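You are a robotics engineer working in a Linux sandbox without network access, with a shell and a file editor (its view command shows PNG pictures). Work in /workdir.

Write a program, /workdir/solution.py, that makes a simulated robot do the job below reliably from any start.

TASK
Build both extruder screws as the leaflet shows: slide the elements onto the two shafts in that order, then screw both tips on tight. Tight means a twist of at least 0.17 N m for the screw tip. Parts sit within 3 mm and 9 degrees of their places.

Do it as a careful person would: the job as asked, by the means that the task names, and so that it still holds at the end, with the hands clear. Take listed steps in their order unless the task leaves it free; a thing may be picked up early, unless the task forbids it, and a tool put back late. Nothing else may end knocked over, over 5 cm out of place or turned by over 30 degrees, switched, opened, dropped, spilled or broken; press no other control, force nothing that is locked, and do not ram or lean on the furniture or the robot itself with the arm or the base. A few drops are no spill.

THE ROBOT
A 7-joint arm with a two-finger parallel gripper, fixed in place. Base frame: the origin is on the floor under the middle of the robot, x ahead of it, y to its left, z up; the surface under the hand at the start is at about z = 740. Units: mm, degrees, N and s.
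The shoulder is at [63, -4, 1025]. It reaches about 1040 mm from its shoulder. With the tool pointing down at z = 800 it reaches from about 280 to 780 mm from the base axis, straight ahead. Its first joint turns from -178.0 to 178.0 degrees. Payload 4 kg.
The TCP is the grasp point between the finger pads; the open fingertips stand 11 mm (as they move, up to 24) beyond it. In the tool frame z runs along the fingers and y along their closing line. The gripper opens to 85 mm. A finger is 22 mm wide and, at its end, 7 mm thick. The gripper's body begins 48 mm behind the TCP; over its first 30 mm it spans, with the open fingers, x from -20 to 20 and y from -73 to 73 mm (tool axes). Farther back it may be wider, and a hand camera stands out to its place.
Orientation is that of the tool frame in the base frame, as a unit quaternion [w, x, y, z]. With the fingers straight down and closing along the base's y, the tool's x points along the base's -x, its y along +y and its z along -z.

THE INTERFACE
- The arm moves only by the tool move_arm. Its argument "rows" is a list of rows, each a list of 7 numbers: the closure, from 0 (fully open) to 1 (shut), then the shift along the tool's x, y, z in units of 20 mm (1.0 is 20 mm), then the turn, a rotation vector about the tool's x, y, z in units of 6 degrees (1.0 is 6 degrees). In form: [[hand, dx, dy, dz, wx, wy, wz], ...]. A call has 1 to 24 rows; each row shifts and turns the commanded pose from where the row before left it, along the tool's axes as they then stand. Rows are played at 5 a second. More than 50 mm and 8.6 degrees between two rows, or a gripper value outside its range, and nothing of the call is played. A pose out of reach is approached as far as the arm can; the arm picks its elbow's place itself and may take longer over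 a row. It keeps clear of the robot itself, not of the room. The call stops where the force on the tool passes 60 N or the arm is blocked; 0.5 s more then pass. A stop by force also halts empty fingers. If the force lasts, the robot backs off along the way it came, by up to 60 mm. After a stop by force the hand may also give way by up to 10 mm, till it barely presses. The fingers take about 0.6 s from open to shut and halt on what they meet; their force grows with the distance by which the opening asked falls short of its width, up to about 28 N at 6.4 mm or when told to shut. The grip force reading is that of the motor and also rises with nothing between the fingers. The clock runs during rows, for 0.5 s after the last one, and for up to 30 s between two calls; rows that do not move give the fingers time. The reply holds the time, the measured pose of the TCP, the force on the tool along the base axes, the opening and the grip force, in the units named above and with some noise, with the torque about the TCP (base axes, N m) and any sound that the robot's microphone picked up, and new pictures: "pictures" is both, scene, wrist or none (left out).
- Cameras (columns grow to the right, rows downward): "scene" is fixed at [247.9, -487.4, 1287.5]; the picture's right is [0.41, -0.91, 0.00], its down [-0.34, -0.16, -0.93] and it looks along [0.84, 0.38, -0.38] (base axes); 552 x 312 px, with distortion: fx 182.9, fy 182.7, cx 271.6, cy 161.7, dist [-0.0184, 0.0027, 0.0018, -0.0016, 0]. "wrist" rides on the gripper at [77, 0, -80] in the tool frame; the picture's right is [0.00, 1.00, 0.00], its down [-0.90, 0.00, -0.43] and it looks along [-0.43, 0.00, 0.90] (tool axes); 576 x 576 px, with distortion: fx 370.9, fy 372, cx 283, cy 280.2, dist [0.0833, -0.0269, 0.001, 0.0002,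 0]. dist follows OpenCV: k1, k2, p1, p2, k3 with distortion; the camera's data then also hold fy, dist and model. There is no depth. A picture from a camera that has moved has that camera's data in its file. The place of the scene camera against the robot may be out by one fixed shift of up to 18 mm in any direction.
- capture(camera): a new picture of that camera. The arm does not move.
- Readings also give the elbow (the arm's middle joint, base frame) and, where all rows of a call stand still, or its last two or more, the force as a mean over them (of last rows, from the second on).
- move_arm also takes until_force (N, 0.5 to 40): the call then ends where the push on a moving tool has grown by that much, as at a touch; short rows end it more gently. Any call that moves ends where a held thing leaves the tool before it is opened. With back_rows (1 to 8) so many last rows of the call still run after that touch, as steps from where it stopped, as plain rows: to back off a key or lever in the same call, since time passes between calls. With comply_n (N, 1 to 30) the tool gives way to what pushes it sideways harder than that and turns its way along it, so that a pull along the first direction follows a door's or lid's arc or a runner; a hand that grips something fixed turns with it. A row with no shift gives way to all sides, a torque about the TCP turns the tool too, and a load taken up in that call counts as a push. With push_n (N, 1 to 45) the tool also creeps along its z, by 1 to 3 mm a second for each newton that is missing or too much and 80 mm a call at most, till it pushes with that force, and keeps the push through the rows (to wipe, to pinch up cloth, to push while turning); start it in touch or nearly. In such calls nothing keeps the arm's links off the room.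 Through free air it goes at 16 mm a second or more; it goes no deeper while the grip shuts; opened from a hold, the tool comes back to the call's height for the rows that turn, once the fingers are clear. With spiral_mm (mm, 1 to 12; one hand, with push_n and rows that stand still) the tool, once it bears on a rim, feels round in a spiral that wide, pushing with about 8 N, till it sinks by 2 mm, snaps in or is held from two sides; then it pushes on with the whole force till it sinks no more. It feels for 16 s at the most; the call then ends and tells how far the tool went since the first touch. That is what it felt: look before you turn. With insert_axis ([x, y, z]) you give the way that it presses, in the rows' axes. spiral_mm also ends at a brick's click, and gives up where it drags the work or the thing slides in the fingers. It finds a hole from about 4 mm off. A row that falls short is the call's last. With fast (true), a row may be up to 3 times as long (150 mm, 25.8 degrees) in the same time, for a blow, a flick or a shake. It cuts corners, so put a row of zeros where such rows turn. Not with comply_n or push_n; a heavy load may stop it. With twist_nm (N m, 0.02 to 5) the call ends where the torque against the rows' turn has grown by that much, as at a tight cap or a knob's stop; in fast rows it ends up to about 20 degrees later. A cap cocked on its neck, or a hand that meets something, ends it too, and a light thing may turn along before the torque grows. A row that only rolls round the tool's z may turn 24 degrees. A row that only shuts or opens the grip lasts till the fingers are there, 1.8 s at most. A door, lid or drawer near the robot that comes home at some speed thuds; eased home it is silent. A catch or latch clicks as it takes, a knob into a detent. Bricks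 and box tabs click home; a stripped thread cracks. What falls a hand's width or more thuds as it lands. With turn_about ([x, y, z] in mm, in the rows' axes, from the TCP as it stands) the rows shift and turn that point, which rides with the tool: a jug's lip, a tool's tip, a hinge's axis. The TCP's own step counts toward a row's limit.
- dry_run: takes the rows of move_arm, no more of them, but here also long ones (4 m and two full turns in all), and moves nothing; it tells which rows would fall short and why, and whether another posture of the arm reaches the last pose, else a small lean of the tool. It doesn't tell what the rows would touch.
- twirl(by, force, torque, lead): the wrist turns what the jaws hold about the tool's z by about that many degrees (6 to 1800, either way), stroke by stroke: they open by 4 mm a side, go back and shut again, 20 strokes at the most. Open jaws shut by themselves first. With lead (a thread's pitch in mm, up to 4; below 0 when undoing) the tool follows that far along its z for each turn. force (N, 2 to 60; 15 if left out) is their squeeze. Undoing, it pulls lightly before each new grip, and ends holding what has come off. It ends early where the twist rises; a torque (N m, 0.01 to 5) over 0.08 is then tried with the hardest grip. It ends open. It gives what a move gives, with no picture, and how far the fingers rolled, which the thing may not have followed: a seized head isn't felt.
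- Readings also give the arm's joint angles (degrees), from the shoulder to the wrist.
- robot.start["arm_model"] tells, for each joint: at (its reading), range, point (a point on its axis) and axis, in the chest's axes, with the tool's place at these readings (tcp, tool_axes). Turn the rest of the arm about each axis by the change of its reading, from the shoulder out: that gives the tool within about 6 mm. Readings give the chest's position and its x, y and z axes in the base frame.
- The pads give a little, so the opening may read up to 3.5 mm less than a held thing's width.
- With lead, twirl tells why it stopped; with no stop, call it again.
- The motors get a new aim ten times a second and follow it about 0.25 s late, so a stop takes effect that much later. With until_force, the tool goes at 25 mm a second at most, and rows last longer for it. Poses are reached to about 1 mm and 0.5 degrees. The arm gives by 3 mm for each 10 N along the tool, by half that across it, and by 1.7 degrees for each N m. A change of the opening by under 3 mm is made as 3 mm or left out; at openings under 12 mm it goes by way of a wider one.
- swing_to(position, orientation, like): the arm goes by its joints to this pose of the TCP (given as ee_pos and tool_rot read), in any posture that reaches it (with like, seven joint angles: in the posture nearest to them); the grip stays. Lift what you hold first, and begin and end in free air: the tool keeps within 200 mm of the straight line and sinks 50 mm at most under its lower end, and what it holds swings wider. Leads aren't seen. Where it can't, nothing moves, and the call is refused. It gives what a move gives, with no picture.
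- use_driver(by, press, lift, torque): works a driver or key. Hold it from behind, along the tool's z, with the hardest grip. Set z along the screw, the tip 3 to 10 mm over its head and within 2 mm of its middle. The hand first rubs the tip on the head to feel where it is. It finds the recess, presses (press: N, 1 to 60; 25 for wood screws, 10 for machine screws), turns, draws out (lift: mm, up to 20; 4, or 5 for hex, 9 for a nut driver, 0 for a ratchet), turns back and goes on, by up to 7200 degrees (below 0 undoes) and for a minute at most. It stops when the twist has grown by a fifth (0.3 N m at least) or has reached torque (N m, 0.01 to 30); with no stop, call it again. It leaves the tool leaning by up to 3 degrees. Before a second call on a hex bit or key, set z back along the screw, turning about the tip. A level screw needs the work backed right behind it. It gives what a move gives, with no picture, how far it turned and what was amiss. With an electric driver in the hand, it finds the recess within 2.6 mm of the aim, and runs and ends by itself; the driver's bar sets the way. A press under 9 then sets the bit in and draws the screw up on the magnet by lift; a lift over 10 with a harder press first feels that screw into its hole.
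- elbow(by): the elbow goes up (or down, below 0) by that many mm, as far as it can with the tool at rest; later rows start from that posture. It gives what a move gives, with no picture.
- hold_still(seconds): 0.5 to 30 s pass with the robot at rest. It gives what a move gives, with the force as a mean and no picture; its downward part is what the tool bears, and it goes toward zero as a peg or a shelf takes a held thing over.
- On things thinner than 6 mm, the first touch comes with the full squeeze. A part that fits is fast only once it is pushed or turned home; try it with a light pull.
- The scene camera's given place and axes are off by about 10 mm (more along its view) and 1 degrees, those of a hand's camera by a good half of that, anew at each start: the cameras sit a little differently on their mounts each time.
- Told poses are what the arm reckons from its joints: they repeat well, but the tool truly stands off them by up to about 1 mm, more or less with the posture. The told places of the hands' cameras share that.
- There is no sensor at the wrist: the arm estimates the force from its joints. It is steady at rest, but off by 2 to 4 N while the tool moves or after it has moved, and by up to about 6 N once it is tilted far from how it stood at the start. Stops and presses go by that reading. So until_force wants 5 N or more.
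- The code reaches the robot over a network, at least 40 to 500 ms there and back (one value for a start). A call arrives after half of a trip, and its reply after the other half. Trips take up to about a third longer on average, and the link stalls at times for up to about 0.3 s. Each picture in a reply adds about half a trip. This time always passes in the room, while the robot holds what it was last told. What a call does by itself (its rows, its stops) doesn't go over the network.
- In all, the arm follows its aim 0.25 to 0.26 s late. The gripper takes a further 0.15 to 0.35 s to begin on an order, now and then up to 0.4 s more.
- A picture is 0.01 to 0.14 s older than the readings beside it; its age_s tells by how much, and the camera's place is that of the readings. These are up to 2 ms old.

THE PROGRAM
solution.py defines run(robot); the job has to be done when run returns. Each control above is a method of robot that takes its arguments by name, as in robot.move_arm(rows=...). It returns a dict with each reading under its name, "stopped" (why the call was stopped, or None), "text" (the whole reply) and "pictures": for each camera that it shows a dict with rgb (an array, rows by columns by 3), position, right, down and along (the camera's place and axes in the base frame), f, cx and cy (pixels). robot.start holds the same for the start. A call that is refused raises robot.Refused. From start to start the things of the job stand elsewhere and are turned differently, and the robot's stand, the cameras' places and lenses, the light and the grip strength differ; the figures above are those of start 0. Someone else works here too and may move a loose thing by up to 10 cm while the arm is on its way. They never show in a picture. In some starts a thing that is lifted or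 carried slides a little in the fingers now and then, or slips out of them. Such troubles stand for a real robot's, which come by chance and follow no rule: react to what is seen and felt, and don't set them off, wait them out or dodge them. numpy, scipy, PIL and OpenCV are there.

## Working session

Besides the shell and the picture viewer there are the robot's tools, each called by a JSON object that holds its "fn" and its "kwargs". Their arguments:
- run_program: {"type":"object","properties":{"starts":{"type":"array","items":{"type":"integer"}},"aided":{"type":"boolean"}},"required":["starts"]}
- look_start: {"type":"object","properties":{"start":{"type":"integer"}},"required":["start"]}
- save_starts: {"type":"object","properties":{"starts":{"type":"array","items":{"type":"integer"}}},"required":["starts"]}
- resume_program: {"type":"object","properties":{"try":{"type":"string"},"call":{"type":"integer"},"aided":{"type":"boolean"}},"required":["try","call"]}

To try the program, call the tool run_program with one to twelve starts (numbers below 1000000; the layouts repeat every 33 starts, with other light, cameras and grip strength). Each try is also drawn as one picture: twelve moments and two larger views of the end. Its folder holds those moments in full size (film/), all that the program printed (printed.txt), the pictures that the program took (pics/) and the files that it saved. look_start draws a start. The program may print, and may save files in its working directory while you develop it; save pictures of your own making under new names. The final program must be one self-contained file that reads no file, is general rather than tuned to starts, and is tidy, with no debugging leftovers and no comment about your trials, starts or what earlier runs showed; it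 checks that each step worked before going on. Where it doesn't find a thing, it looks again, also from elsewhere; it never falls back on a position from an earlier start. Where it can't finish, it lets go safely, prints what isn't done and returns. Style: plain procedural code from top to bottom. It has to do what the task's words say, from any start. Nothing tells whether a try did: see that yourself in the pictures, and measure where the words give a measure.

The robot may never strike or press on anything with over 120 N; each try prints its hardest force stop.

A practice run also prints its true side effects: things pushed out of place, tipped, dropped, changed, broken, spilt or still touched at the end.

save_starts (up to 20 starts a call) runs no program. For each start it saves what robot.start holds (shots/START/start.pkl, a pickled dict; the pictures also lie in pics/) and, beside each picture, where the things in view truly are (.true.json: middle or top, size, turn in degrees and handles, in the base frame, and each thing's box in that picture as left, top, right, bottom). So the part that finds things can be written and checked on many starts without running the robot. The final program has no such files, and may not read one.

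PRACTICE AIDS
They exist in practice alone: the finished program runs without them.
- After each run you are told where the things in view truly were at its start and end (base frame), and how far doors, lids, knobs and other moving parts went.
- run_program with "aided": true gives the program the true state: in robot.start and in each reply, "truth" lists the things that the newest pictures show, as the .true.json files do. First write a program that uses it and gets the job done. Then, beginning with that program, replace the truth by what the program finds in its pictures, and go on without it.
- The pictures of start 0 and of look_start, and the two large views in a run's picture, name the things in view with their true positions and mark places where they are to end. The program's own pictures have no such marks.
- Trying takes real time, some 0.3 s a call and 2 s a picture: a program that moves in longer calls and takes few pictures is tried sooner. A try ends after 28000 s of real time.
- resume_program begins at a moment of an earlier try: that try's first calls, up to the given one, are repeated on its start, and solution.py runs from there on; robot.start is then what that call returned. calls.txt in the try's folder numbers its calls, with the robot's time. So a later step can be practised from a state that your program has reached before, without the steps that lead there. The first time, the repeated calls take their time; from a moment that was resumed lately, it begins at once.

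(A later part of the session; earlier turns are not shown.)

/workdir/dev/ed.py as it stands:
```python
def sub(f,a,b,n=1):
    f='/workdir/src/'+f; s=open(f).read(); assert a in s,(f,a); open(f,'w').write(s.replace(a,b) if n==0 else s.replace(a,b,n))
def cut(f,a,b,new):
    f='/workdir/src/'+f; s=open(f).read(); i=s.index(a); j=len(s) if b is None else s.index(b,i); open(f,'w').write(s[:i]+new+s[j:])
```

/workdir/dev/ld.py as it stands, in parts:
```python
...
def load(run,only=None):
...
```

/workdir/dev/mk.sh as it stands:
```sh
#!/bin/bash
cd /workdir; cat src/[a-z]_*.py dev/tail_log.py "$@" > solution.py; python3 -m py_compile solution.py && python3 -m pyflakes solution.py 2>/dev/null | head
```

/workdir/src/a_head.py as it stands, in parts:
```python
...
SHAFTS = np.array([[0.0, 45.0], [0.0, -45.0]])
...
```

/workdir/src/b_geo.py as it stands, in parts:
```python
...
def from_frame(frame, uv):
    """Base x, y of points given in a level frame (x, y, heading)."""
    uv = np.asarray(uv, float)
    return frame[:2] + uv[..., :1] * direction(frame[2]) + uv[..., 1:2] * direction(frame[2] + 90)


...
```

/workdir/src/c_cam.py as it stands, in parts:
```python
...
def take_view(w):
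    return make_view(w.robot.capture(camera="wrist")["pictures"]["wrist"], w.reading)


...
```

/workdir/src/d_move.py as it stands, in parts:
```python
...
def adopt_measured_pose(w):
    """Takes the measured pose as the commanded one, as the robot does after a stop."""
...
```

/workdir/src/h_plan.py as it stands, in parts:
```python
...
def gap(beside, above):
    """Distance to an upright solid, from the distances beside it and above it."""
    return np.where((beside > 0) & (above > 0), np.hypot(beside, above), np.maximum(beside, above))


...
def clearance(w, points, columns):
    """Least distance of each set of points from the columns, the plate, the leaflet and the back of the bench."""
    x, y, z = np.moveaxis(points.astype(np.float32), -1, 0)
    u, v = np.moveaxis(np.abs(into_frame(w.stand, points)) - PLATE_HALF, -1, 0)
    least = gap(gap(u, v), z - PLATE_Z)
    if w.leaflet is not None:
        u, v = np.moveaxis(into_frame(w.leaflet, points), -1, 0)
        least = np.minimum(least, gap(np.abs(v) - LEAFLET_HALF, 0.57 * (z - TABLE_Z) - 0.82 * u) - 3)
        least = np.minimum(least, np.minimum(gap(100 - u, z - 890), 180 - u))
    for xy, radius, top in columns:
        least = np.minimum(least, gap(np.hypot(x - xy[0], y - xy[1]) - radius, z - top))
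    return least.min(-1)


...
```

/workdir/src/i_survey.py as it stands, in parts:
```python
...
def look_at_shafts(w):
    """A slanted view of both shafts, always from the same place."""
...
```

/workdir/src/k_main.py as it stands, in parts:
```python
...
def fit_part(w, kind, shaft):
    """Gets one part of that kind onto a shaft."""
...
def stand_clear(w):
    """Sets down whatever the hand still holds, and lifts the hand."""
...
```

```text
truly, at the end (base frame, mm): conveying element middle [822.0, 233.0, 753.0], turned 93.0 degrees; kneading block middle [540.0, -45.0, 812.0], turned 90.0 degrees; reverse element middle [540.0, -45.0, 829.0], turned -89.0 degrees; conveying element middle [540.0, -45.0, 849.0], turned -89.0 degrees; mixing element middle [540.0, -45.0, 870.0], turned -30.0 degrees; kneading block middle [183.0, 147.0, 750.0], turned 143.0 degrees; conveying element middle [540.0, 45.0, 789.0], turned 90.0 degrees; conveying element middle [540.0, -45.0, 789.0], turned -90.0 degrees; kneading block middle [540.0, 45.0, 812.0], turned 90.0 degrees; reverse element middle [540.0, 45.0, 829.0], turned -90.0 degrees; conveying element middle [540.0, 45.0, 849.0], turned 90.0 degrees; mixing element middle [540.0, 45.0, 870.0], turned -30.0 degrees; kneading block middle [540.0, 45.0, 888.0], turned 89.0 degrees; conveying element middle [730.0, 9.0, 753.0], turned 47.0 degrees; screw tip middle [660.0, 327.0, 754.0], turned 170.0 degrees; screw tip middle [571.0, -343.0, 754.0], turned -60.0 degrees
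A conveying part has left the fingers; looking for it.
A conveying part has left the fingers; looking for it.
A conveying part has left the fingers; looking for it.
A kneading part has left the fingers; looking for it.
A kneading part has left the fingers; looking for it.
A kneading part has left the fingers; looking for it.
A kneading part has left the fingers; looking for it.
A kneading part has left the fingers; looking for it.
A kneading part has left the fingers; looking for it.
A conveying part has left the fingers; looking for it.
A conveying part has left the fingers; looking for it.
A mixing part has left the fingers; looking for it.
A mixing part has left the fingers; looking for it.
A mixing part has left the fingers; looking for it.
A kneading part has left the fingers; looking for it.
A kneading part has left the fingers; looking for it.
A kneading part has left the fingers; looking for it.
Stopped: no kneading part was found within reach.
Not done: kneading on shaft 2; conveying on shaft 1; conveying on shaft 2; tip on shaft 1; tip on shaft 2

start 416: the program ran to its end; ended at 1925 s after 824 calls; force stops 0; side effects: ext feed06 was dropped, not set down; ext feed00 was dropped, not set down; ext feed16 was dropped, not set down; ext feed13 was dropped, not set down; picture: runs/067_start416/film.png
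truly, at the start (base frame, mm): conveying element middle [462.0, 142.0, 753.0], turned 147.0 degrees; kneading block middle [398.0, 228.0, 750.0], turned 146.0 degrees; reverse element middle [651.0, 4.0, 747.0], turned -180.0 degrees; conveying element middle [622.0, 135.0, 753.0], turned 178.0 degrees; mixing element middle [470.0, 253.0, 748.0], turned -29.0 degrees; kneading block middle [648.0, 223.0, 750.0], turned -71.0 degrees; conveying element middle [641.0, -64.0, 753.0], turned 82.0 degrees; conveying element middle [401.0, 36.0, 753.0], turned -1.0 degrees; kneading block middle [420.0, -69.0, 750.0], turned 107.0 degrees; reverse element middle [642.0, -346.0, 747.0], turned 150.0 degrees; conveying element middle [706.0, -126.0, 753.0], turned 26.0 degrees; mixing element middle [606.0, -264.0, 748.0], turned 122.0 degrees; kneading block middle [526.0, -138.0, 750.0], turned 123.0 degrees; conveying element middle [351.0, -260.0, 753.0], turned 109.0 degrees; screw tip middle [788.0, 210.0, 754.0], turned 158.0 degrees; screw tip middle [672.0, 72.0, 754.0], turned -85.0 degrees
truly, at the end (base frame, mm): conveying element middle [540.0, 45.0, 911.0], turned 84.0 degrees; kneading block middle [540.0, 45.0, 888.0], turned 85.0 degrees; reverse element middle [540.0, 45.0, 829.0], turned 88.0 degrees; conveying element middle [540.0, 45.0, 789.0], turned 89.0 degrees; mixing element middle [540.0, 45.0, 870.0], turned -155.0 degrees; kneading block middle [540.0, -45.0, 888.0], turned -95.0 degrees; conveying element middle [540.0, -45.0, 849.0], turned -93.0 degrees; conveying element middle [540.0, -45.0, 911.0], turned -96.0 degrees; kneading block middle [540.0, 45.0, 812.0], turned 88.0 degrees; reverse element middle [540.0, -45.0, 829.0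], turned 90.0 degrees; conveying element middle [540.0, 45.0, 849.0], turned 87.0 degrees; mixing element middle [540.0, -45.0, 870.0], turned -94.0 degrees; kneading block middle [540.0, -45.0, 812.0], turned 88.0 degrees; conveying element middle [540.0, -45.0, 789.0], turned 89.0 degrees; screw tip middle [540.0, -45.0, 938.0], turned -179.0 degrees; screw tip middle [540.0, 45.0, 938.0], turned -19.0 degrees
A conveying part has left the fingers; looking for it.
A conveying part has left the fingers; looking for it.
A conveying part has left the fingers; looking for it.
A conveying part has left the fingers; looking for it.
A conveying part has left the fingers; looking for it.
A conveying part has left the fingers; looking for it.
A conveying part has left the fingers; looking for it.
A reverse part has left the fingers; looking for it.
A reverse part has left the fingers; looking for it.
A reverse part has left the fingers; looking for it.
A reverse part has left the fingers; looking for it.
A reverse part has left the fingers; looking for it.
A conveying part has left the fingers; looking for it.
A conveying part has left the fingers; looking for it.
A conveying part has left the fingers; looking for it.
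A conveying part has left the fingers; looking for it.
A mixing part has left the fingers; looking for it.
A mixing part has left the fingers; looking for it.
A conveying part has left the fingers; looking for it.
Both screws are built and their tips are tight.

start 417: the program ran to its end; ended at 1166 s after 624 calls; force stops 0; side effects: ext feed00 on the floor; ext feed03 was dropped, not set down; ext feed16 was dropped, not set down; ext knead15 was dropped, not set down; ext feed00 was dropped, not set down; ext knead01 was dropped, not set down; picture: runs/067_start417/film.png
truly, at the start (base frame, mm): conveying element middle [487.0, 607.0, 753.0], turned 29.0 degrees; kneading block middle [384.0, 282.0, 750.0], turned 173.0 degrees; reverse element middle [652.0, 402.0, 747.0], turned 5.0 degrees; conveying element middle [459.0, 294.0, 753.0], turned 138.0 degrees; mixing element middle [626.0, 567.0, 748.0], turned 158.0 degrees; kneading block middle [632.0, 499.0, 750.0], turned 23.0 degrees; conveying element middle [414.0, 447.0, 753.0], turned 69.0 degrees; conveying element middle [512.0, 47.0, 753.0], turned 64.0 degrees; kneading block middle [702.0, -24.0, 750.0], turned -44.0 degrees; reverse element middle [669.0, 167.0, 747.0], turned 102.0 degrees; conveying element middle [584.0, -16.0, 753.0], turned -78.0 degrees; mixing element middle [450.0, -64.0, 748.0], turned 118.0 degrees; kneading block middle [480.0, 220.0, 750.0], turned 120.0 degrees; conveying element middle [719.0, 229.0, 753.0], turned -28.0 degrees; screw tip middle [733.0, 374.0, 754.0], turned -138.0 degrees; screw tip middle [375.0, 96.0, 754.0], turned 88.0 degrees
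truly, at the end (base frame, mm): kneading block middle [590.0, 205.0, 812.0], turned -90.0 degrees; reverse element middle [590.0, 295.0, 829.0], turned -89.0 degrees; conveying element middle [590.0, 295.0, 849.0], turned 90.0 degrees; mixing element middle [590.0, 295.0, 870.0], turned 91.0 degrees; kneading block middle [590.0, 295.0, 888.0], turned 95.0 degrees; conveying element middle [819.0, 534.0, 753.0], turned -61.0 degrees; conveying element middle [590.0, 295.0, 789.0], turned 90.0 degrees; kneading block middle [590.0, 295.0, 812.0], turned -92.0 degrees; reverse element middle [590.0, 205.0, 829.0], turned 89.0 degrees; conveying element middle [590.0, 205.0, 789.0], turned -90.0 degrees; mixing element middle [590.0, 205.0, 870.0], turned -90.0 degrees; kneading block middle [590.0, 205.0, 888.0], turned 90.0 degrees; conveying element middle [590.0, 205.0, 849.0], turned -90.0 degrees; screw tip middle [733.0, 374.0, 754.0], turned -139.0 degrees; screw tip middle [375.0, 96.0, 754.0], turned 88.0 degrees; leaflet middle [897.0, 271.0, 873.0], turned -93.0 degrees
A conveying part has left the fingers; looking for it.
A conveying part has left the fingers; looking for it.
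A kneading part has left the fingers; looking for it.
A kneading part has left the fingers; looking for it.
A reverse part has left the fingers; looking for it.
A conveying part has left the fingers; looking for it.
A conveying part has left the fingers; looking for it.
A conveying part has left the fingers; looking for it.
A conveying part has left the fingers; looking for it.
A conveying part has left the fingers; looking for it.
A conveying part has left the fingers; looking for it.
A conveying part has left the fingers; looking for it.
A conveying part has left the fingers; looking for it.
A conveying part has left the fingers; looking for it.
A conveying part has left the fingers; looking for it.
A conveying part has left the fingers; looking for it.
A conveying part has left the fingers; looking for it.
A conveying part has left the fingers; looking for it.
Stopped: no conveying part was found within reach.
Not done: conveying on shaft 1; conveying on shaft 2; tip on shaft 1; tip on shaft 2

start 418: the program ran to its end; ended at 544 s after 294 calls; force stops 0; side effects: ext back02 on the floor; ext feed06 was dropped, not set down; ext feed03 was dropped, not set down; ext feed13 was dropped, not set down; ext feed16 was dropped, not set down; ext back02 does not stay where it was left; picture: runs/067_start418/film.png
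truly, at the start (base frame, mm): conveying element middle [519.0, 230.0, 753.0], turned -153.0 degrees; kneading block middle [779.0, 296.0, 750.0], turned 113.0 degrees; reverse element middle [488.0, 348.0, 747.0], turned 140.0 degrees; conveying element middle [782.0, 45.0, 753.0], turned -116.0 degrees; mixing element middle [732.0, 347.0, 748.0], turned 94.0 degrees; kneading block middle [610.0, 221.0, 750.0], turned -78.0 degrees; conveying element middle [696.0, 407.0, 753.0], turned -153.0 degrees; conveying element middle [712.0, 160.0, 753.0], turned -168.0 degrees; kneading block middle [578.0, -254.0, 750.0], turned -84.0 degrees; reverse element middle [479.0, 136.0, 747.0], turned -99.0 degrees; conveying element middle [558.0, -124.0, 753.0], turned 5.0 degrees; mixing element middle [680.0, -187.0, 748.0], turned 159.0 degrees; kneading block middle [605.0, -159.0, 750.0], turned -2.0 degrees; conveying element middle [666.0, -96.0, 753.0], turned -64.0 degrees; screw tip middle [556.0, 61.0, 754.0], turned -162.0 degrees; screw tip middle [493.0, 81.0, 754.0], turned -146.0 degrees
truly, at the end (base frame, mm): conveying element middle [519.0, 230.0, 753.0], turned -153.0 degrees; kneading block middle [779.0, 296.0, 750.0], turned 113.0 degrees; conveying element middle [825.0, 87.0, 753.0], turned 19.0 degrees; mixing element middle [732.0, 347.0, 748.0], turned 94.0 degrees; kneading block middle [640.0, 5.0, 812.0], turned -90.0 degrees; conveying element middle [661.0, 411.0, 755.0], turned -90.0 degrees; conveying element middle [712.0, 160.0, 753.0], turned -168.0 degrees; kneading block middle [578.0, -254.0, 750.0], turned -84.0 degrees; reverse element middle [640.0, 95.0, 829.0], turned 93.0 degrees; conveying element middle [640.0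, 5.0, 789.0], turned -90.0 degrees; mixing element middle [680.0, -187.0, 748.0], turned 159.0 degrees; kneading block middle [640.0, 95.0, 812.0], turned -90.0 degrees; conveying element middle [640.0, 95.0, 789.0], turned -90.0 degrees; screw tip middle [556.0, 61.0, 754.0], turned -162.0 degrees; screw tip middle [493.0, 81.0, 754.0], turned -146.0 degrees; leaflet middle [942.0, 7.0, 873.0], turned -93.0 degrees
A conveying part has left the fingers; looking for it.
A conveying part has left the fingers; looking for it.
A conveying part has left the fingers; looking for it.
A conveying part has left the fingers; looking for it.
A reverse part has left the fingers; looking for it.
A reverse part has left the fingers; looking for it.
A reverse part has left the fingers; looking for it.
Stopped: no reverse part was found within reach.
Not done: reverse on shaft 2; conveying on shaft 1; conveying on shaft 2; mixing on shaft 1; mixing on shaft 2; kneading on shaft 1; kneading on shaft 2; conveying on shaft 1; conveying on shaft 2; tip on shaft 1; tip on shaft 2

start 419: the program ran to its end; ended at 1082 s after 562 calls; force stops 0; side effects: ext knead11 was dropped, not set down; ext feed06 was dropped, not set down; ext knead15 was dropped, not set down; ext feed00 was dropped, not set down; ext feed03 was dropped, not set down; ext feed16 was dropped, not set down; picture: runs/067_start419/film.png
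truly, at the start (base frame, mm): conveying element middle [456.0, -62.0, 753.0], turned 149.0 degrees; kneading block middle [653.0, -400.0, 750.0], turned 27.0 degrees; reverse element middle [558.0, -131.0, 747.0], turned -119.0 degrees; conveying element middle [612.0, -180.0, 753.0], turned -86.0 degrees; mixing element middle [337.0, -185.0, 748.0], turned -178.0 degrees; kneading block middle [687.0, -293.0, 750.0], turned 140.0 degrees; conveying element middle [400.0, -331.0, 753.0], turned 49.0 degrees; conveying element middle [396.0, -526.0, 753.0], turned -7.0 degrees; kneading block middle [554.0, -506.0, 750.0], turned -71.0 degrees; reverse element middle [267.0, -315.0, 747.0], turned -120.0 degrees; conveying element middle [328.0, -341.0, 753.0], turned -119.0 degrees; mixing element middle [242.0, -697.0, 748.0], turned 63.0 degrees; kneading block middle [414.0, -624.0, 750.0], turned -179.0 degrees; conveying element middle [576.0, -397.0, 753.0], turned -79.0 degrees; screw tip middle [526.0, -230.0, 754.0], turned 133.0 degrees; screw tip middle [465.0, -456.0, 754.0], turned -59.0 degrees
truly, at the end (base frame, mm): conveying element middle [249.0, -94.0, 753.0], turned 65.0 degrees; kneading block middle [485.0, -350.0, 888.0], turned 45.0 degrees; reverse element middle [420.0, -414.0, 829.0], turned -135.0 degrees; conveying element middle [421.0, -414.0, 849.0], turned 45.0 degrees; mixing element middle [421.0, -414.0, 870.0], turned -78.0 degrees; kneading block middle [420.0, -414.0, 812.0], turned -135.0 degrees; conveying element middle [485.0, -350.0, 849.0], turned 45.0 degrees; conveying element middle [484.0, -350.0, 789.0], turned 45.0 degrees; kneading block middle [484.0, -350.0, 812.0], turned -135.0 degrees; reverse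 element middle [484.0, -350.0, 829.0], turned -135.0 degrees; conveying element middle [421.0, -414.0, 789.0], turned -135.0 degrees; mixing element middle [485.0, -350.0, 870.0], turned 105.0 degrees; kneading block middle [350.0, -1033.0, 755.0], turned -87.0 degrees; conveying element middle [513.0, -421.0, 753.0], turned -74.0 degrees; screw tip middle [524.0, -230.0, 754.0], turned 133.0 degrees; screw tip middle [465.0, -456.0, 754.0], turned -59.0 degrees
A conveying part has left the fingers; looking for it.
A conveying part has left the fingers; looking for it.
A conveying part has left the fingers; looking for it.
A kneading part has left the fingers; looking for it.
A kneading part has left the fingers; looking for it.
A kneading part has left the fingers; looking for it.
A reverse part has left the fingers; looking for it.
A conveying part has left the fingers; looking for it.
A conveying part has left the fingers; looking for it.
A conveying part has left the fingers; looking for it.
A conveying part has left the fingers; looking for it.
A conveying part has left the fingers; looking for it.
A conveying part has left the fingers; looking for it.
A conveying part has left the fingers; looking for it.
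A conveying part has left the fingers; looking for it.
A conveying part has left the fingers; looking for it.
Stopped: no kneading part was found within reach.
Not done: kneading on shaft 2; conveying on shaft 1; conveying on shaft 2; tip on shaft 1; tip on shaft 2

start 420: the program ran to its end; ended at 1301 s after 642 calls; force stops 0; side effects: ext feed00 is still touched; ext feed00 was dropped, not set down; ext knead15 was dropped, not set down; ext knead11 was dropped, not set down; ext feed10 was dropped, not set down; ext feed16 was dropped, not set down; picture: runs/067_start420/film.png
truly, at the start (base frame, mm): conveying element middle [373.0, 50.0, 753.0], turned 18.0 degrees; kneading block middle [620.0, 125.0, 750.0], turned 74.0 degrees; reverse element middle [407.0, 289.0, 747.0], turned 110.0 degrees; conveying element middle [630.0, 294.0, 753.0], turned 141.0 degrees; mixing element middle [513.0, 146.0, 748.0], turned 19.0 degrees; kneading block middle [632.0, 215.0, 750.0], turned 55.0 degrees; conveying element middle [652.0, -53.0, 753.0], turned -104.0 degrees; conveying element middle [431.0, -129.0, 753.0], turned 37.0 degrees; kneading block middle [635.0, -295.0, 750.0], turned -176.0 degrees; reverse element middle [716.0, -228.0, 747.0], turned 121.0 degrees; conveying element middle [406.0, -235.0, 753.0], turned 74.0 degrees; mixing element middle [546.0, -143.0, 748.0], turned -134.0 degrees; kneading block middle [482.0, -355.0, 750.0], turned -157.0 degrees; conveying element middle [541.0, -198.0, 753.0], turned -167.0 degrees; screw tip middle [341.0, 191.0, 754.0], turned -113.0 degrees; screw tip middle [715.0, -129.0, 754.0], turned 99.0 degrees
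truly, at the end (base frame, mm): kneading block middle [540.0, 45.0, 888.0], turned 92.0 degrees; reverse element middle [540.0, 45.0, 829.0], turned 89.0 degrees; conveying element middle [540.0, 45.0, 789.0], turned 90.0 degrees; mixing element middle [540.0, -45.0, 870.0], turned 90.0 degrees; kneading block middle [540.0, 45.0, 812.0], turned -91.0 degrees; conveying element middle [540.0, 45.0, 911.0], turned -90.0 degrees; conveying element middle [540.0, 45.0, 849.0], turned -91.0 degrees; kneading block middle [540.0, -45.0, 888.0], turned 90.0 degrees; reverse element middle [540.0, -45.0, 829.0], turned -89.0 degrees; conveying element middle [540.0, -45.0, 789.0], turned 90.0 degrees; mixing element middle [540.0, 45.0, 870.0], turned 153.0 degrees; kneading block middle [540.0, -45.0, 812.0], turned -89.0 degrees; conveying element middle [540.0, -45.0, 849.0], turned 90.0 degrees; screw tip middle [341.0, 191.0, 754.0], turned -113.0 degrees; screw tip middle [715.0, -129.0, 754.0], turned 99.0 degrees
A conveying part has left the fingers; looking for it.
A kneading part has left the fingers; looking for it.
A kneading part has left the fingers; looking for it.
A kneading part has left the fingers; looking for it.
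A kneading part has left the fingers; looking for it.
A conveying part has left the fingers; looking for it.
A conveying part has left the fingers; looking for it.
A conveying part has left the fingers; looking for it.
A conveying part has left the fingers; looking for it.
A conveying part has left the fingers; looking for it.
A conveying part has left the fingers; looking for it.
A mixing part has left the fingers; looking for it.
A kneading part has left the fingers; looking for it.
A kneading part has left the fingers; looking for it.
A kneading part has left the fingers; looking for it.
A kneading part has left the fingers; looking for it.
A kneading part has left the fingers; looking for it.
Stopped: no conveying part was found within reach.
Not done: conveying on shaft 2; tip on shaft 1; tip on shaft 2

start 421: the program ran to its end; ended at 1582 s after 753 calls; force stops 0; side effects: ext knead11 was dropped, not set down; ext feed13 was dropped, not set down; ext feed10 was dropped, not set down; picture: runs/067_start421/film.png
truly, at the start (base frame, mm): conveying element middle [493.0, -120.0, 753.0], turned 110.0 degrees; kneading block middle [743.0, -27.0, 750.0], turned -62.0 degrees; reverse element middle [655.0, -25.0, 747.0], turned -161.0 degrees; conveying element middle [434.0, -11.0, 753.0], turned 29.0 degrees; mixing element middle [721.0, 112.0, 748.0], turned -167.0 degrees; kneading block middle [486.0, 92.0, 750.0], turned 3.0 degrees; conveying element middle [510.0, 12.0, 753.0], turned 96.0 degrees; conveying element middle [682.0, -179.0, 753.0], turned 143.0 degrees; kneading block middle [648.0, -272.0, 750.0], turned 10.0 degrees; reverse element middle [700.0, -271.0, 747.0], turned 141.0 degrees; conveying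 element middle [744.0, 47.0, 753.0], turned 121.0 degrees; mixing element middle [809.0, -229.0, 748.0], turned 93.0 degrees; kneading block middle [609.0, -363.0, 750.0], turned -165.0 degrees; conveying element middle [590.0, -221.0, 753.0], turned 95.0 degrees; screw tip middle [675.0, 195.0, 754.0], turned 43.0 degrees; screw tip middle [672.0, -103.0, 754.0], turned 16.0 degrees
truly, at the end (base frame, mm): conveying element middle [590.0, -45.0, 789.0], turned 88.0 degrees; kneading block middle [590.0, 45.0, 812.0], turned -91.0 degrees; reverse element middle [590.0, -45.0, 829.0], turned 86.0 degrees; conveying element middle [590.0, 45.0, 911.0], turned -94.0 degrees; mixing element middle [590.0, -45.0, 870.0], turned 26.0 degrees; kneading block middle [590.0, 45.0, 888.0], turned -93.0 degrees; conveying element middle [590.0, -45.0, 911.0], turned 84.0 degrees; conveying element middle [590.0, -45.0, 849.0], turned 87.0 degrees; kneading block middle [590.0, -45.0, 888.0], turned -95.0 degrees; reverse element middle [590.0, 45.0, 829.0], turned -91.0 degrees; conveying element middle [590.0, 45.0, 849.0], turned 88.0 degrees; mixing element middle [590.0, 45.0, 870.0], turned 87.0 degrees; kneading block middle [590.0, -45.0, 812.0], turned -92.0 degrees; conveying element middle [590.0, 45.0, 789.0], turned 90.0 degrees; screw tip middle [590.0, -45.0, 938.0], turned 63.0 degrees; screw tip middle [590.0, 45.0, 938.0], turned 97.0 degrees
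A conveying part has left the fingers; looking for it.
A conveying part has left the fingers; looking for it.
A kneading part has left the fingers; looking for it.
A kneading part has left the fingers; looking for it.
A kneading part has left the fingers; looking for it.
A reverse part has left the fingers; looking for it.
A reverse part has left the fingers; looking for it.
A reverse part has left the fingers; looking for it.
A reverse part has left the fingers; looking for it.
A reverse part has left the fingers; looking for it.
A conveying part has left the fingers; looking for it.
A conveying part has left the fingers; looking for it.
A conveying part has left the fingers; looking for it.
A mixing part has left the fingers; looking for it.
A mixing part has left the fingers; looking for it.
A mixing part has left the fingers; looking for it.
Both screws are built and their tips are tight.

start 422: the program ran to its end; ended at 1881 s after 919 calls; force stops 0; side effects: ext knead11 was dropped, not set down; ext knead01 was dropped, not set down; ext knead05 was dropped, not set down; picture: runs/067_start422/film.png
truly, at the start (base frame, mm): conveying element middle [690.0, 357.0, 753.0], turned 22.0 degrees; kneading block middle [357.0, 101.0, 750.0], turned 94.0 degrees; reverse element middle [522.0, 263.0, 747.0], turned -122.0 degrees; conveying element middle [434.0, 39.0, 753.0], turned 79.0 degrees; mixing element middle [343.0, 7.0, 748.0], turned -108.0 degrees; kneading block middle [608.0, 137.0, 750.0], turned -52.0 degrees; conveying element middle [443.0, 118.0, 753.0], turned 171.0 degrees; conveying element middle [638.0, -104.0, 753.0], turned -123.0 degrees; kneading block middle [555.0, -148.0, 750.0], turned -86.0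 degrees; reverse element middle [386.0, -236.0, 747.0], turned 179.0 degrees; conveying element middle [699.0, 68.0, 753.0], turned 160.0 degrees; mixing element middle [664.0, -187.0, 748.0], turned 23.0 degrees; kneading block middle [667.0, 8.0, 750.0], turned -80.0 degrees; conveying element middle [594.0, -232.0, 753.0], turned -158.0 degrees; screw tip middle [714.0, 259.0, 754.0], turned 166.0 degrees; screw tip middle [444.0, -21.0, 754.0], turned -14.0 degrees
truly, at the end (base frame, mm): conveying element middle [540.0, 45.0, 911.0], turned 87.0 degrees; kneading block middle [540.0, -45.0, 888.0], turned 86.0 degrees; reverse element middle [540.0, -45.0, 829.0], turned -91.0 degrees; conveying element middle [540.0, -45.0, 849.0], turned 87.0 degrees; mixing element middle [540.0, -45.0, 870.0], turned 27.0 degrees; kneading block middle [540.0, 45.0, 888.0], turned 88.0 degrees; conveying element middle [540.0, -45.0, 911.0], turned -94.0 degrees; conveying element middle [540.0, 45.0, 849.0], turned -95.0 degrees; kneading block middle [540.0, -45.0, 812.0], turned 89.0 degrees; reverse element middle [540.0, 45.0, 829.0], turned 89.0 degrees; conveying element middle [540.0, -45.0, 789.0], turned -89.0 degrees; mixing element middle [540.0, 45.0, 870.0], turned 27.0 degrees; kneading block middle [540.0, 45.0, 812.0], turned -91.0 degrees; conveying element middle [540.0, 45.0, 789.0], turned 89.0 degrees; screw tip middle [540.0, -45.0, 938.0], turned -166.0 degrees; screw tip middle [540.0, 45.0, 938.0], turned 127.0 degrees
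A kneading part has left the fingers; looking for it.
A kneading part has left the fingers; looking for it.
A kneading part has left the fingers; looking for it.
A kneading part has left the fingers; looking for it.
A kneading part has left the fingers; looking for it.
A kneading part has left the fingers; looking for it.
A kneading part has left the fingers; looking for it.
A kneading part has left the fingers; looking for it.
A kneading part has left the fingers; looking for it.
A kneading part has left the fingers; looking for it.
A kneading part has left the fingers; looking for it.
A kneading part has left the fingers; looking for it.
A kneading part has left the fingers; looking for it.
A kneading part has left the fingers; looking for it.
A kneading part has left the fingers; looking for it.
A kneading part has left the fingers; looking for it.
A kneading part has left the fingers; looking for it.
A kneading part has left the fingers; looking for it.
A kneading part has left the fingers; looking for it.
A kneading part has left the fingers; looking for it.
A kneading part has left the fingers; looking for it.
Both screws are built and their tips are tight.

start 423: the program ran to its end; ended at 2071 s after 895 calls; force stops 0; side effects: ext feed16 was dropped, not set down; ext knead15 was dropped, not set down; ext feed06 was dropped, not set down; ext knead11 was dropped, not set down; ext feed03 was dropped, not set down; picture: runs/067_start423/film.png
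truly, at the start (base frame, mm): conveying element middle [407.0, 190.0, 753.0], turned -4.0 degrees; kneading block middle [366.0, -190.0, 750.0], turned -89.0 degrees; reverse element middle [435.0, 95.0, 747.0], turned 166.0 degrees; conveying element middle [685.0, 115.0, 753.0], turned 105.0 degrees; mixing element middle [642.0, -125.0, 748.0], turned -14.0 degrees; kneading block middle [593.0, 208.0, 750.0], turned 18.0 degrees; conveying element middle [659.0, -39.0, 753.0], turned 122.0 degrees; conveying element middle [598.0, -358.0, 753.0], turned -100.0 degrees; kneading block middle [611.0, -207.0, 750.0], turned 136.0 degrees; reverse element middle [450.0, -378.0, 747.0], turned -57.0 degrees; conveying element middle [619.0, 127.0, 753.0], turned 134.0 degrees; mixing element middle [443.0, -69.0, 748.0], turned 125.0 degrees; kneading block middle [711.0, -330.0, 750.0], turned -69.0 degrees; conveying element middle [535.0, -257.0, 753.0], turned 155.0 degrees; screw tip middle [556.0, 99.0, 754.0], turned -151.0 degrees; screw tip middle [387.0, -109.0, 754.0], turned -110.0 degrees
truly, at the end (base frame, mm): conveying element middle [540.0, -95.0, 849.0], turned 87.0 degrees; kneading block middle [540.0, -5.0, 888.0], turned -94.0 degrees; reverse element middle [540.0, -95.0, 829.0], turned -92.0 degrees; conveying element middle [540.0, -5.0, 911.0], turned 84.0 degrees; mixing element middle [540.0, -5.0, 870.0], turned 26.0 degrees; kneading block middle [540.0, -5.0, 812.0], turned -91.0 degrees; conveying element middle [540.0, -95.0, 911.0], turned -96.0 degrees; conveying element middle [540.0, -5.0, 789.0], turned -91.0 degrees; kneading block middle [540.0, -95.0, 812.0], turned -91.0 degrees; reverse element middle [540.0,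 -5.0, 829.0], turned -92.0 degrees; conveying element middle [540.0, -5.0, 849.0], turned 88.0 degrees; mixing element middle [540.0, -95.0, 870.0], turned 85.0 degrees; kneading block middle [540.0, -95.0, 888.0], turned -95.0 degrees; conveying element middle [540.0, -95.0, 789.0], turned -91.0 degrees; screw tip middle [540.0, -5.0, 938.0], turned -92.0 degrees; screw tip middle [540.0, -95.0, 938.0], turned -31.0 degrees
A conveying part has left the fingers; looking for it.
A conveying part has left the fingers; looking for it.
A conveying part has left the fingers; looking for it.
A conveying part has left the fingers; looking for it.
A kneading part has left the fingers; looking for it.
A reverse part has left the fingers; looking for it.
A reverse part has left the fingers; looking for it.
A conveying part has left the fingers; looking for it.
A conveying part has left the fingers; looking for it.
A conveying part has left the fingers; looking for it.
A mixing part has left the fingers; looking for it.
A mixing part has left the fingers; looking for it.
A mixing part has left the fingers; looking for it.
A mixing part has left the fingers; looking for it.
A mixing part has left the fingers; looking for it.
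A mixing part has left the fingers; looking for it.
A kneading part has left the fingers; looking for it.
A kneading part has left the fingers; looking for it.
A kneading part has left the fingers; looking for it.
Both screws are built and their tips are tight.
```

```bash
cd /workdir && cat > dev/where.py <<'EOF'
import pickle,sys,numpy as np
r,name=sys.argv[1:3]
L=pickle.load(open(r+'/log.pkl','rb')); last=None
for i,d in enumerate(L):
    st=d['stand']
    if st is None: continue
    cur=[(tuple(t['centre']),t['tilt']) for t in d['truth'] or [] if t['name'].startswith(name) and (np.min(np.abs(np.abs(t['centre'][1]-st[1])-45))+abs(t['centre'][0]-st[0])>4)]
    odd=[c for c in cur if c[0][2]>760 and np.linalg.norm(np.array(c[0])-d['tcp'])>30]
    if odd: print(i,d['n'],d['tag'][:2],d['tcp'].round(),odd)
EOF
python3 dev/where.py runs/067_start420 conv | head; python3 dev/where.py runs/067_start413 conv | head; grep -n "DROPPED conv" runs/067_start413/trace.txt runs/067_start420/trace.txt; grep -h -A3 "DROPPED conv" runs/067_start420/trace.txt | cut -c1-170 | head -40
```

```text
runs/067_start413/trace.txt:44:   # DROPPED conveying [591. 306. 948.]
runs/067_start413/trace.txt:65:   # DROPPED conveying [588. 307. 948.]
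runs/067_start413/trace.txt:86:   # DROPPED conveying [608. 297. 949.]
runs/067_start413/trace.txt:147:   # DROPPED conveying [ 534. -313.  948.]
runs/067_start420/trace.txt:43:   # DROPPED conveying [649. -47. 948.]
runs/067_start420/trace.txt:319:   # DROPPED conveying [ 432. -122.  948.]
runs/067_start420/trace.txt:339:   # DROPPED conveying [375.  57. 948.]
runs/067_start420/trace.txt:378:   # DROPPED conveying [228. 226. 948.]
runs/067_start420/trace.txt:455:   # DROPPED conveying [ 532. -202.  948.]
runs/067_start420/trace.txt:475:   # DROPPED conveying [ 535. -181.  991.]
   # DROPPED conveying [649. -47. 948.]
   # pick h-65 t35->35 back0.0 cost0.3 direct1
38  rise<rise t66.2 r71.8 [649.1, -48.0, 991.9] h-65 t35 F[-0.5, -2.0, 3.8] Tz0.17 w0.0 g31.1 j[49, 53, 77, 81, -26, 59, -47]   
39 elbow travel<look_from_above t69.2 r73.5 [649.4, -47.9, 991.7] h-65 t35 F[-0.7, -1.6, 1.0] Tz0.36 w0.0 g31.1 j[23, 35, 18, 80, 28, 59, -87] {'by': 300}  
--
   # DROPPED conveying [ 432. -122.  948.]
   # pick h-99 t35->35 back0.0 cost0.5 direct1
219  rise<rise t471.0 r454.0 [432.9, -122.2, 991.9] h-99 t35 F[-0.5, 0.0, 2.5] Tz0.0 w0.0 g28.2 j[19, 20, 15, 105, 32, 68, -118]   
220  travel<look_from_above t474.4 r456.3 [433.1, -123.7, 1080.6] h-18 t-1 F[-1.1, 0.0, -0.3] Tz0.01 w0.0 g27.7 j[-22, 12, -5, 86, 1, 83, 0]   
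--
   # DROPPED conveying [375.  57. 948.]
   # pick h-111 t35->35 back0.0 cost3.1 direct1
232  rise<rise t497.3 r477.5 [375.6, 57.4, 993.0] h-111 t35 F[-0.4, -1.0, 2.1] Tz-0.35 w0.0 g31.7 j[47, 25, 24, 98, 14, 85, -138]   
233  travel<look_from_above t501.8 r480.5 [436.0, 66.9, 1093.7] h10 t-10 F[-0.4, -1.6, -1.1] Tz-0.03 w0.0 g31.4 j[22, 17, 18, 79, -4, 95, 5]   
--
   # DROPPED conveying [228. 226. 948.]
   # pick h-68 t35->35 back0.0 cost2.4 direct1
258  rise<rise t552.4 r529.7 [227.7, 226.1, 992.8] h-68 t35 F[-0.1, -2.3, 2.3] Tz-0.04 w0.0 g31.5 j[96, 20, 28, 105, 14, 83, -141]   
259  travel<look_from_above t556.9 r534.4 [284.6, 301.4, 1101.6] h54 t-15 F[-1.4, -1.0, 1.4] Tz0.04 w0.0 g31.3 j[70, 20, 25, 75, -6, 101, 8]   
--
   # DROPPED conveying [ 532. -202.  948.]
   # pick h18 t35->35 back4.0 cost4.0 direct1
306  rise<rise t656.6 r651.3 [531.3, -201.9, 992.0] h17 t35 F[0.0, -2.0, -1.7] Tz0.36 w0.0 g30.7 j[-56, 20, -21, 105, -34, 40, 78]   
307  travel<look_from_above t659.0 r653.9 [474.8, -178.4, 1068.2] h-23 t9 F[0.0, -0.4, -0.1] Tz0.1 w0.0 g30.3 j[-14, 13, 12, 89, -3, 70, 3]   
--
   # DROPPED conveying [ 535. -181.  991.]
   # pick h-73 t0->62 back0.0 cost9.8 direct0
319  travel<look_from_above t687.0 r685.0 [477.0, -159.0, 1068.3] h-21 t10 F[0.7, -2.0, -1.7] Tz0.13 w0.0 g30.4 j[-8, 12, 16, 90, -4, 69, 4]   
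320 VIEW 73 look_from_above<search 
```

View /workdir/runs/067_start420/film.png

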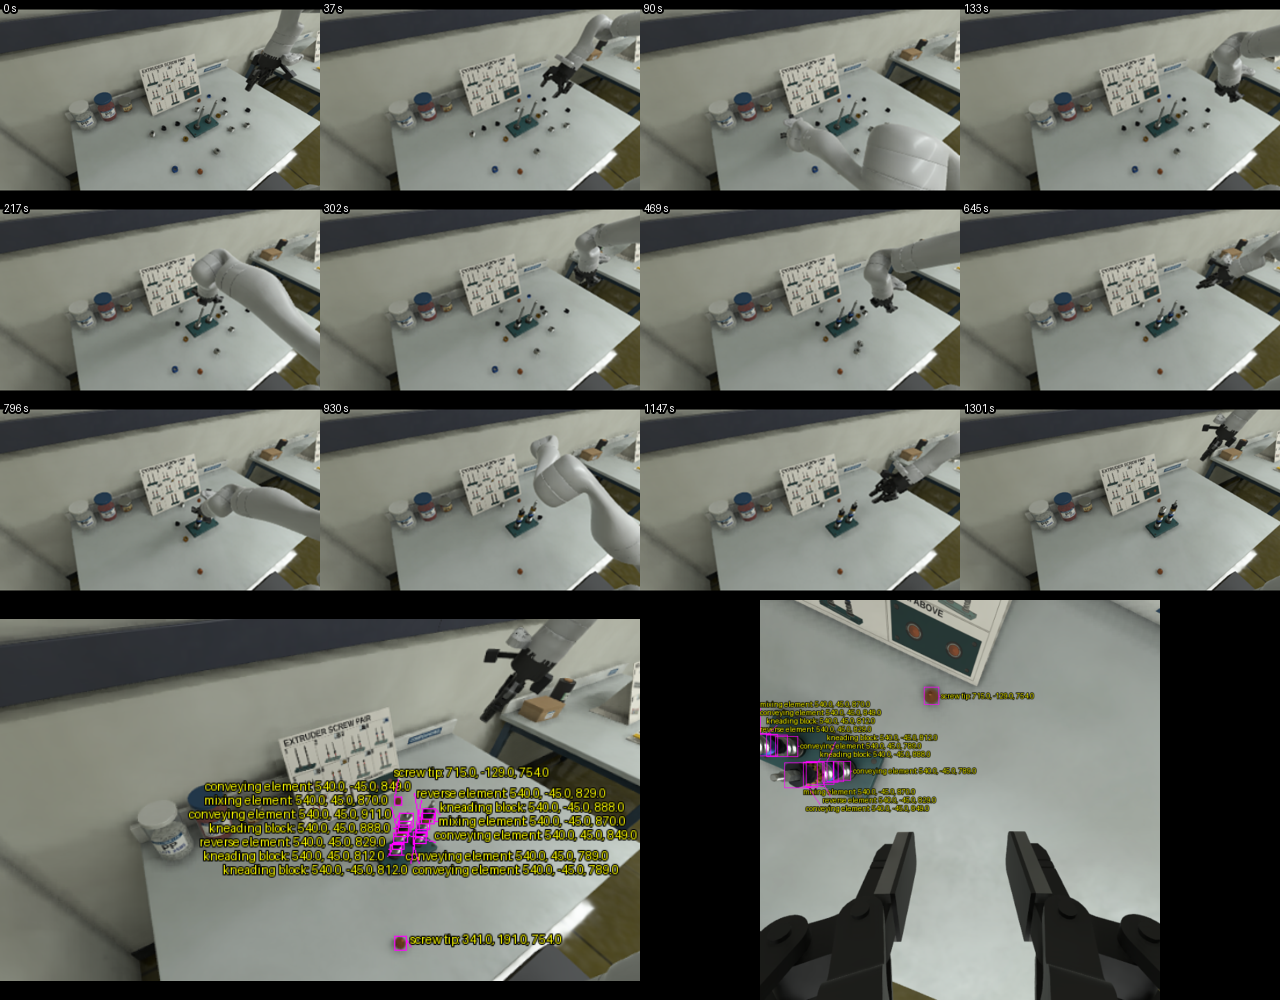

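View /workdir/runs/067_start413/film.png

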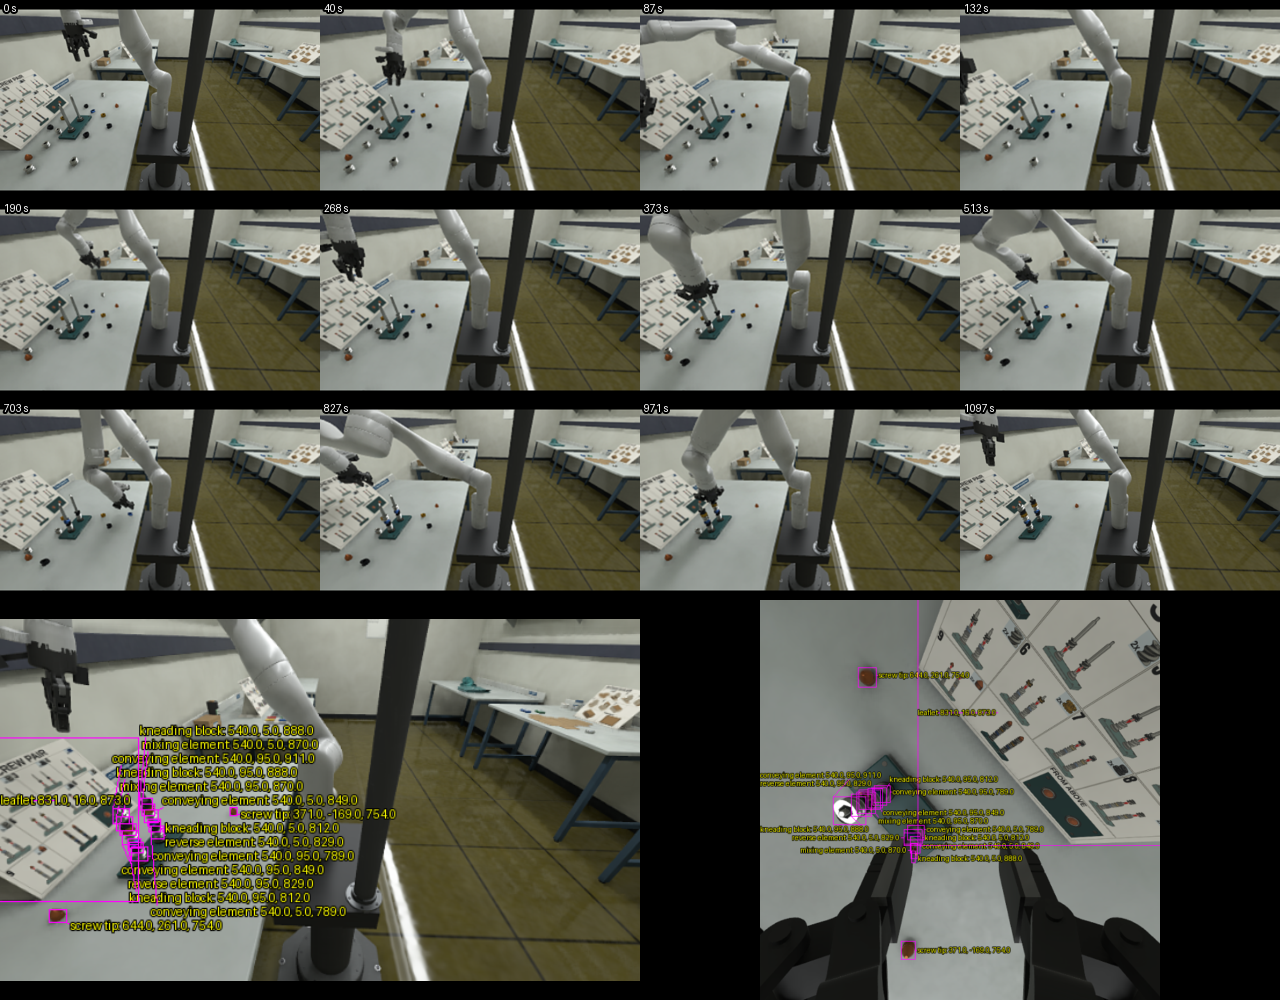

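```bash
cd /workdir && python3 - <<'EOF'
import pickle,numpy as np
for r,name in (('runs/067_start413','conv'),('runs/067_start415','knead')):
    L=pickle.load(open(r+'/log.pkl','rb')); seen={}
    for i,d in enumerate(L):
        st=d['stand']
        if st is None: continue
        for t in d['truth'] or []:
            if t['name'].startswith(name) and (np.min(np.abs(np.abs(t['centre'][1]-st[1])-45))+abs(t['centre'][0]-st[0])>4): seen.setdefault((tuple(t['centre']),t['tilt']),[]).append(i)
    print(r,len(L),L[-1]['leaflet'])
    for k,v in seen.items():
        if k[0][2]<775 and (v[0]>12): print('  ',k,v[0],v[-1],len(v))
EOF
```

```text
runs/067_start413 151 [731.5336657   11.88570438   2.97494147]
   ((586.0, 314.0, 753.0), 0) 15 17 3
   ((605.0, 304.0, 753.0), 0) 18 20 3
   ((817.0, 431.0, 753.0), 0) 21 150 130
   ((672.0, 231.0, 753.0), 0) 27 96 70
   ((522.0, -317.0, 753.0), 0) 30 32 3
runs/067_start415 149 [744.05083392 -17.04219498   3.03317019]
   ((704.0, -30.0, 750.0), 0) 18 31 14
   ((702.0, -35.0, 750.0), 0) 32 34 3
   ((711.0, -24.0, 750.0), 0) 35 105 71
   ((518.0, 241.0, 750.0), 0) 42 44 3
   ((523.0, 241.0, 755.0), 90) 45 46 2
   ((183.0, 147.0, 750.0), 0) 47 148 102
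   ((609.0, 103.0, 755.0), 90) 50 51 2
   ((475.0, 202.0, 755.0), 90) 52 52 1
   ((467.0, 216.0, 750.0), 0) 53 54 2
   ((709.0, -23.0, 755.0), 90) 106 107 2
   ((601.0, -216.0, 755.0), 90) 108 108 1
   ((637.0, -221.0, 750.0), 180) 109 111 3
   ((600.0, -195.0, 750.0), 0) 112 114 3
```

```bash
cd /workdir && cat dev/e_res.py; grep -n "DONE" runs/067_start413/trace.txt | tail -2; awk '/conveying 0 DONE/{c++} c==3' runs/067_start413/trace.txt | cut -c1-140 | head -12; awk '/conveying 0 DONE/{c++} c==3' runs/067_start413/trace.txt | grep "#" | grep -v spot_strays | cut -c1-140
```

```text
def start_thread(w,grasp,shaft):
    ahead=azimuth(w.shafts[shaft])
    w.reading = w.robot.move_arm(rows=[[w.closure, 0, 0, 0, 0, 0, 0]] * 2, push_n=8, spiral_mm=4)
    adopt_measured_pose(w)
    lower(w, grasp, held_foot(w, grasp), HEX_TOP_Z - 4, 2)
    move(w, w.place - [0, 0, 2.5], ahead - 80, 0.0)
    return is_held(w, grasp) and holds_against_pull(w)
def _run(robot):
    r=robot.start
    w=SimpleNamespace(robot=robot,reading=r,closure=1.0,doubts=[],shafts=np.array([[0,0],[640.2,-95.6]]))
    adopt_measured_pose(w)
    robot.capture(camera='wrist')
    g=SimpleNamespace(kind='tip',tilt=0.0,back=0.0,width=24.0,opening=37.0)
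    print(screw_tip(w,g,1),w.doubts)
    stand_clear(w)
    robot.capture(camera='wrist')
    TR.write('%s\n'%[(t['centre'],t['yaw'],t['tilt']) for t in robot.truth if t['name']=='screw tip'])
756:   # fit_part kneading 1 DONE
785:   # fit_part conveying 0 DONE
   # fit_part conveying 0 DONE
526  travel<look_from_above t1017.7 r1028.6 [449.4, 50.1, 1081.8] h7 t-1 F[1.4, 1.1, 0.7] Tz0.03 w42.0 g0.1 j[-1, 12, -10, 86, 2, 83, -2]   
527 VIEW 119 look_from_above<search 
   # spot_strays []
528  travel<look_from_above t1019.3 r1031.3 [451.4, 41.8, 1079.7] h6 t0 F[0.9, 0.9, 0.7] Tz0.1 w42.0 g0.1 j[-2, 12, -9, 87, 2, 81, -2]   
529 VIEW 120 look_from_above<search 
   # spot_strays []
530  travel<look_from_above t1021.4 r1034.3 [479.4, -78.5, 1068.1] h-11 t9 F[0.4, -0.7, -0.4] Tz-0.04 w42.0 g0.1 j[-12, 10, -2, 93, 0, 68, 0
531 VIEW 121 look_from_above<search 
   # spot_strays []
532  travel<look_from_above t1023.6 r1038.3 [400.3, -196.1, 1079.9] h-30 t0 F[2.0, 0.0, -1.0] Tz-0.12 w42.0 g0.0 j[-24, 11, 8, 88, -2, 81, 2
533 VIEW 122 look_from_above<search 
   # fit_part conveying 0 DONE
```

```bash
cd /workdir && cat > dev/e1.py <<'EOF'
from ed import *
sub('h_plan.py','''        least = np.minimum(least, np.minimum(gap(100 - u, z - 890), 180 - u))
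''','''        # Only the fingertips may go in among the things that stand along the wall.
        least = np.minimum(least, np.minimum(gap(np.maximum(100 - u, 800 - z), z - 890), 180 - u))
''')
EOF
cd dev && python3 e1.py && cd .. && cat > dev/mkres.py <<'EOF'
import pickle,sys,numpy as np
r,steps,tops=sys.argv[1],sys.argv[2],sys.argv[3]
d=pickle.load(open(r+'/log.pkl','rb'))[-1]
open('dev/e_res2.py','w').write('''
def _run(robot):
    w=SimpleNamespace(robot=robot,reading=robot.start,closure=0.0,mount=np.array(%s),stand=np.array(%s),leaflet=np.array(%s),
                      shafts=None,shafts_view=None,stack_top=%s,parts=[],doubts=[])
    adopt_measured_pose(w); v=take_view(w); w.camera_in_tool=(v.place-v.tcp)@v.tool
    w.shafts=from_frame(w.stand,SHAFTS); w.shafts_view=look_at_shafts(w)
    try:
        for s in %s: fit_part(w,*s)
    except Trouble as t: print('Stopped',t)
    stand_clear(w); print(w.doubts)
'''%(list(map(float,d['mount'])),list(map(float,d['stand'])),list(map(float,d['leaflet'])),tops,steps))
EOF
python3 dev/mkres.py runs/067_start413 "[('conveying',1)]" "[924.,898.]" && dev/mk.sh dev/e_res2.py
```

```text
(no output)
```

{"fn": "resume_program", "kwargs": {"try": "067_start413", "call": 525, "aided": true}}

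```text
start 413: the program ran to its end; ended at 1111 s after 66 calls; force stops 0; side effects: none; picture: runs/068_start413/film.png
truly, at the start (base frame, mm): conveying element middle [459.0, 408.0, 753.0], turned 54.0 degrees; kneading block middle [450.0, 115.0, 750.0], turned 112.0 degrees; reverse element middle [544.0, 420.0, 747.0], turned -165.0 degrees; conveying element middle [589.0, 314.0, 753.0], turned -105.0 degrees; mixing element middle [668.0, -18.0, 748.0], turned -138.0 degrees; kneading block middle [687.0, 69.0, 750.0], turned -15.0 degrees; conveying element middle [422.0, 272.0, 753.0], turned -87.0 degrees; conveying element middle [612.0, 193.0, 753.0], turned 96.0 degrees; kneading block middle [590.0, -154.0, 750.0], turned 135.0 degrees; reverse element middle [515.0, -100.0, 747.0], turned -124.0 degrees; conveying element middle [616.0, 99.0, 753.0], turned 166.0 degrees; mixing element middle [426.0, -59.0, 748.0], turned 164.0 degrees; kneading block middle [350.0, 40.0, 750.0], turned 51.0 degrees; conveying element middle [535.0, -320.0, 753.0], turned 141.0 degrees; screw tip middle [644.0, 261.0, 754.0], turned -92.0 degrees; screw tip middle [371.0, -169.0, 754.0], turned 118.0 degrees
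truly, at the end (base frame, mm): conveying element middle [540.0, 95.0, 849.0], turned -89.0 degrees; kneading block middle [540.0, 5.0, 812.0], turned 90.0 degrees; reverse element middle [540.0, 95.0, 829.0], turned 90.0 degrees; conveying element middle [540.0, 5.0, 911.0], turned 91.0 degrees; mixing element middle [540.0, 95.0, 870.0], turned -90.0 degrees; kneading block middle [540.0, 95.0, 888.0], turned 89.0 degrees; conveying element middle [540.0, 95.0, 789.0], turned -89.0 degrees; conveying element middle [540.0, 5.0, 849.0], turned 91.0 degrees; kneading block middle [540.0, 95.0, 812.0], turned 90.0 degrees; reverse element middle [540.0, 5.0, 829.0], turned 90.0 degrees; conveying element middle [540.0, 95.0, 911.0], turned 91.0 degrees; mixing element middle [540.0, 5.0, 870.0], turned 150.0 degrees; kneading block middle [540.0, 5.0, 888.0], turned -90.0 degrees; conveying element middle [540.0, 5.0, 789.0], turned -90.0 degrees; screw tip middle [644.0, 261.0, 754.0], turned -92.0 degrees; screw tip middle [371.0, -169.0, 754.0], turned 118.0 degrees
[]
```

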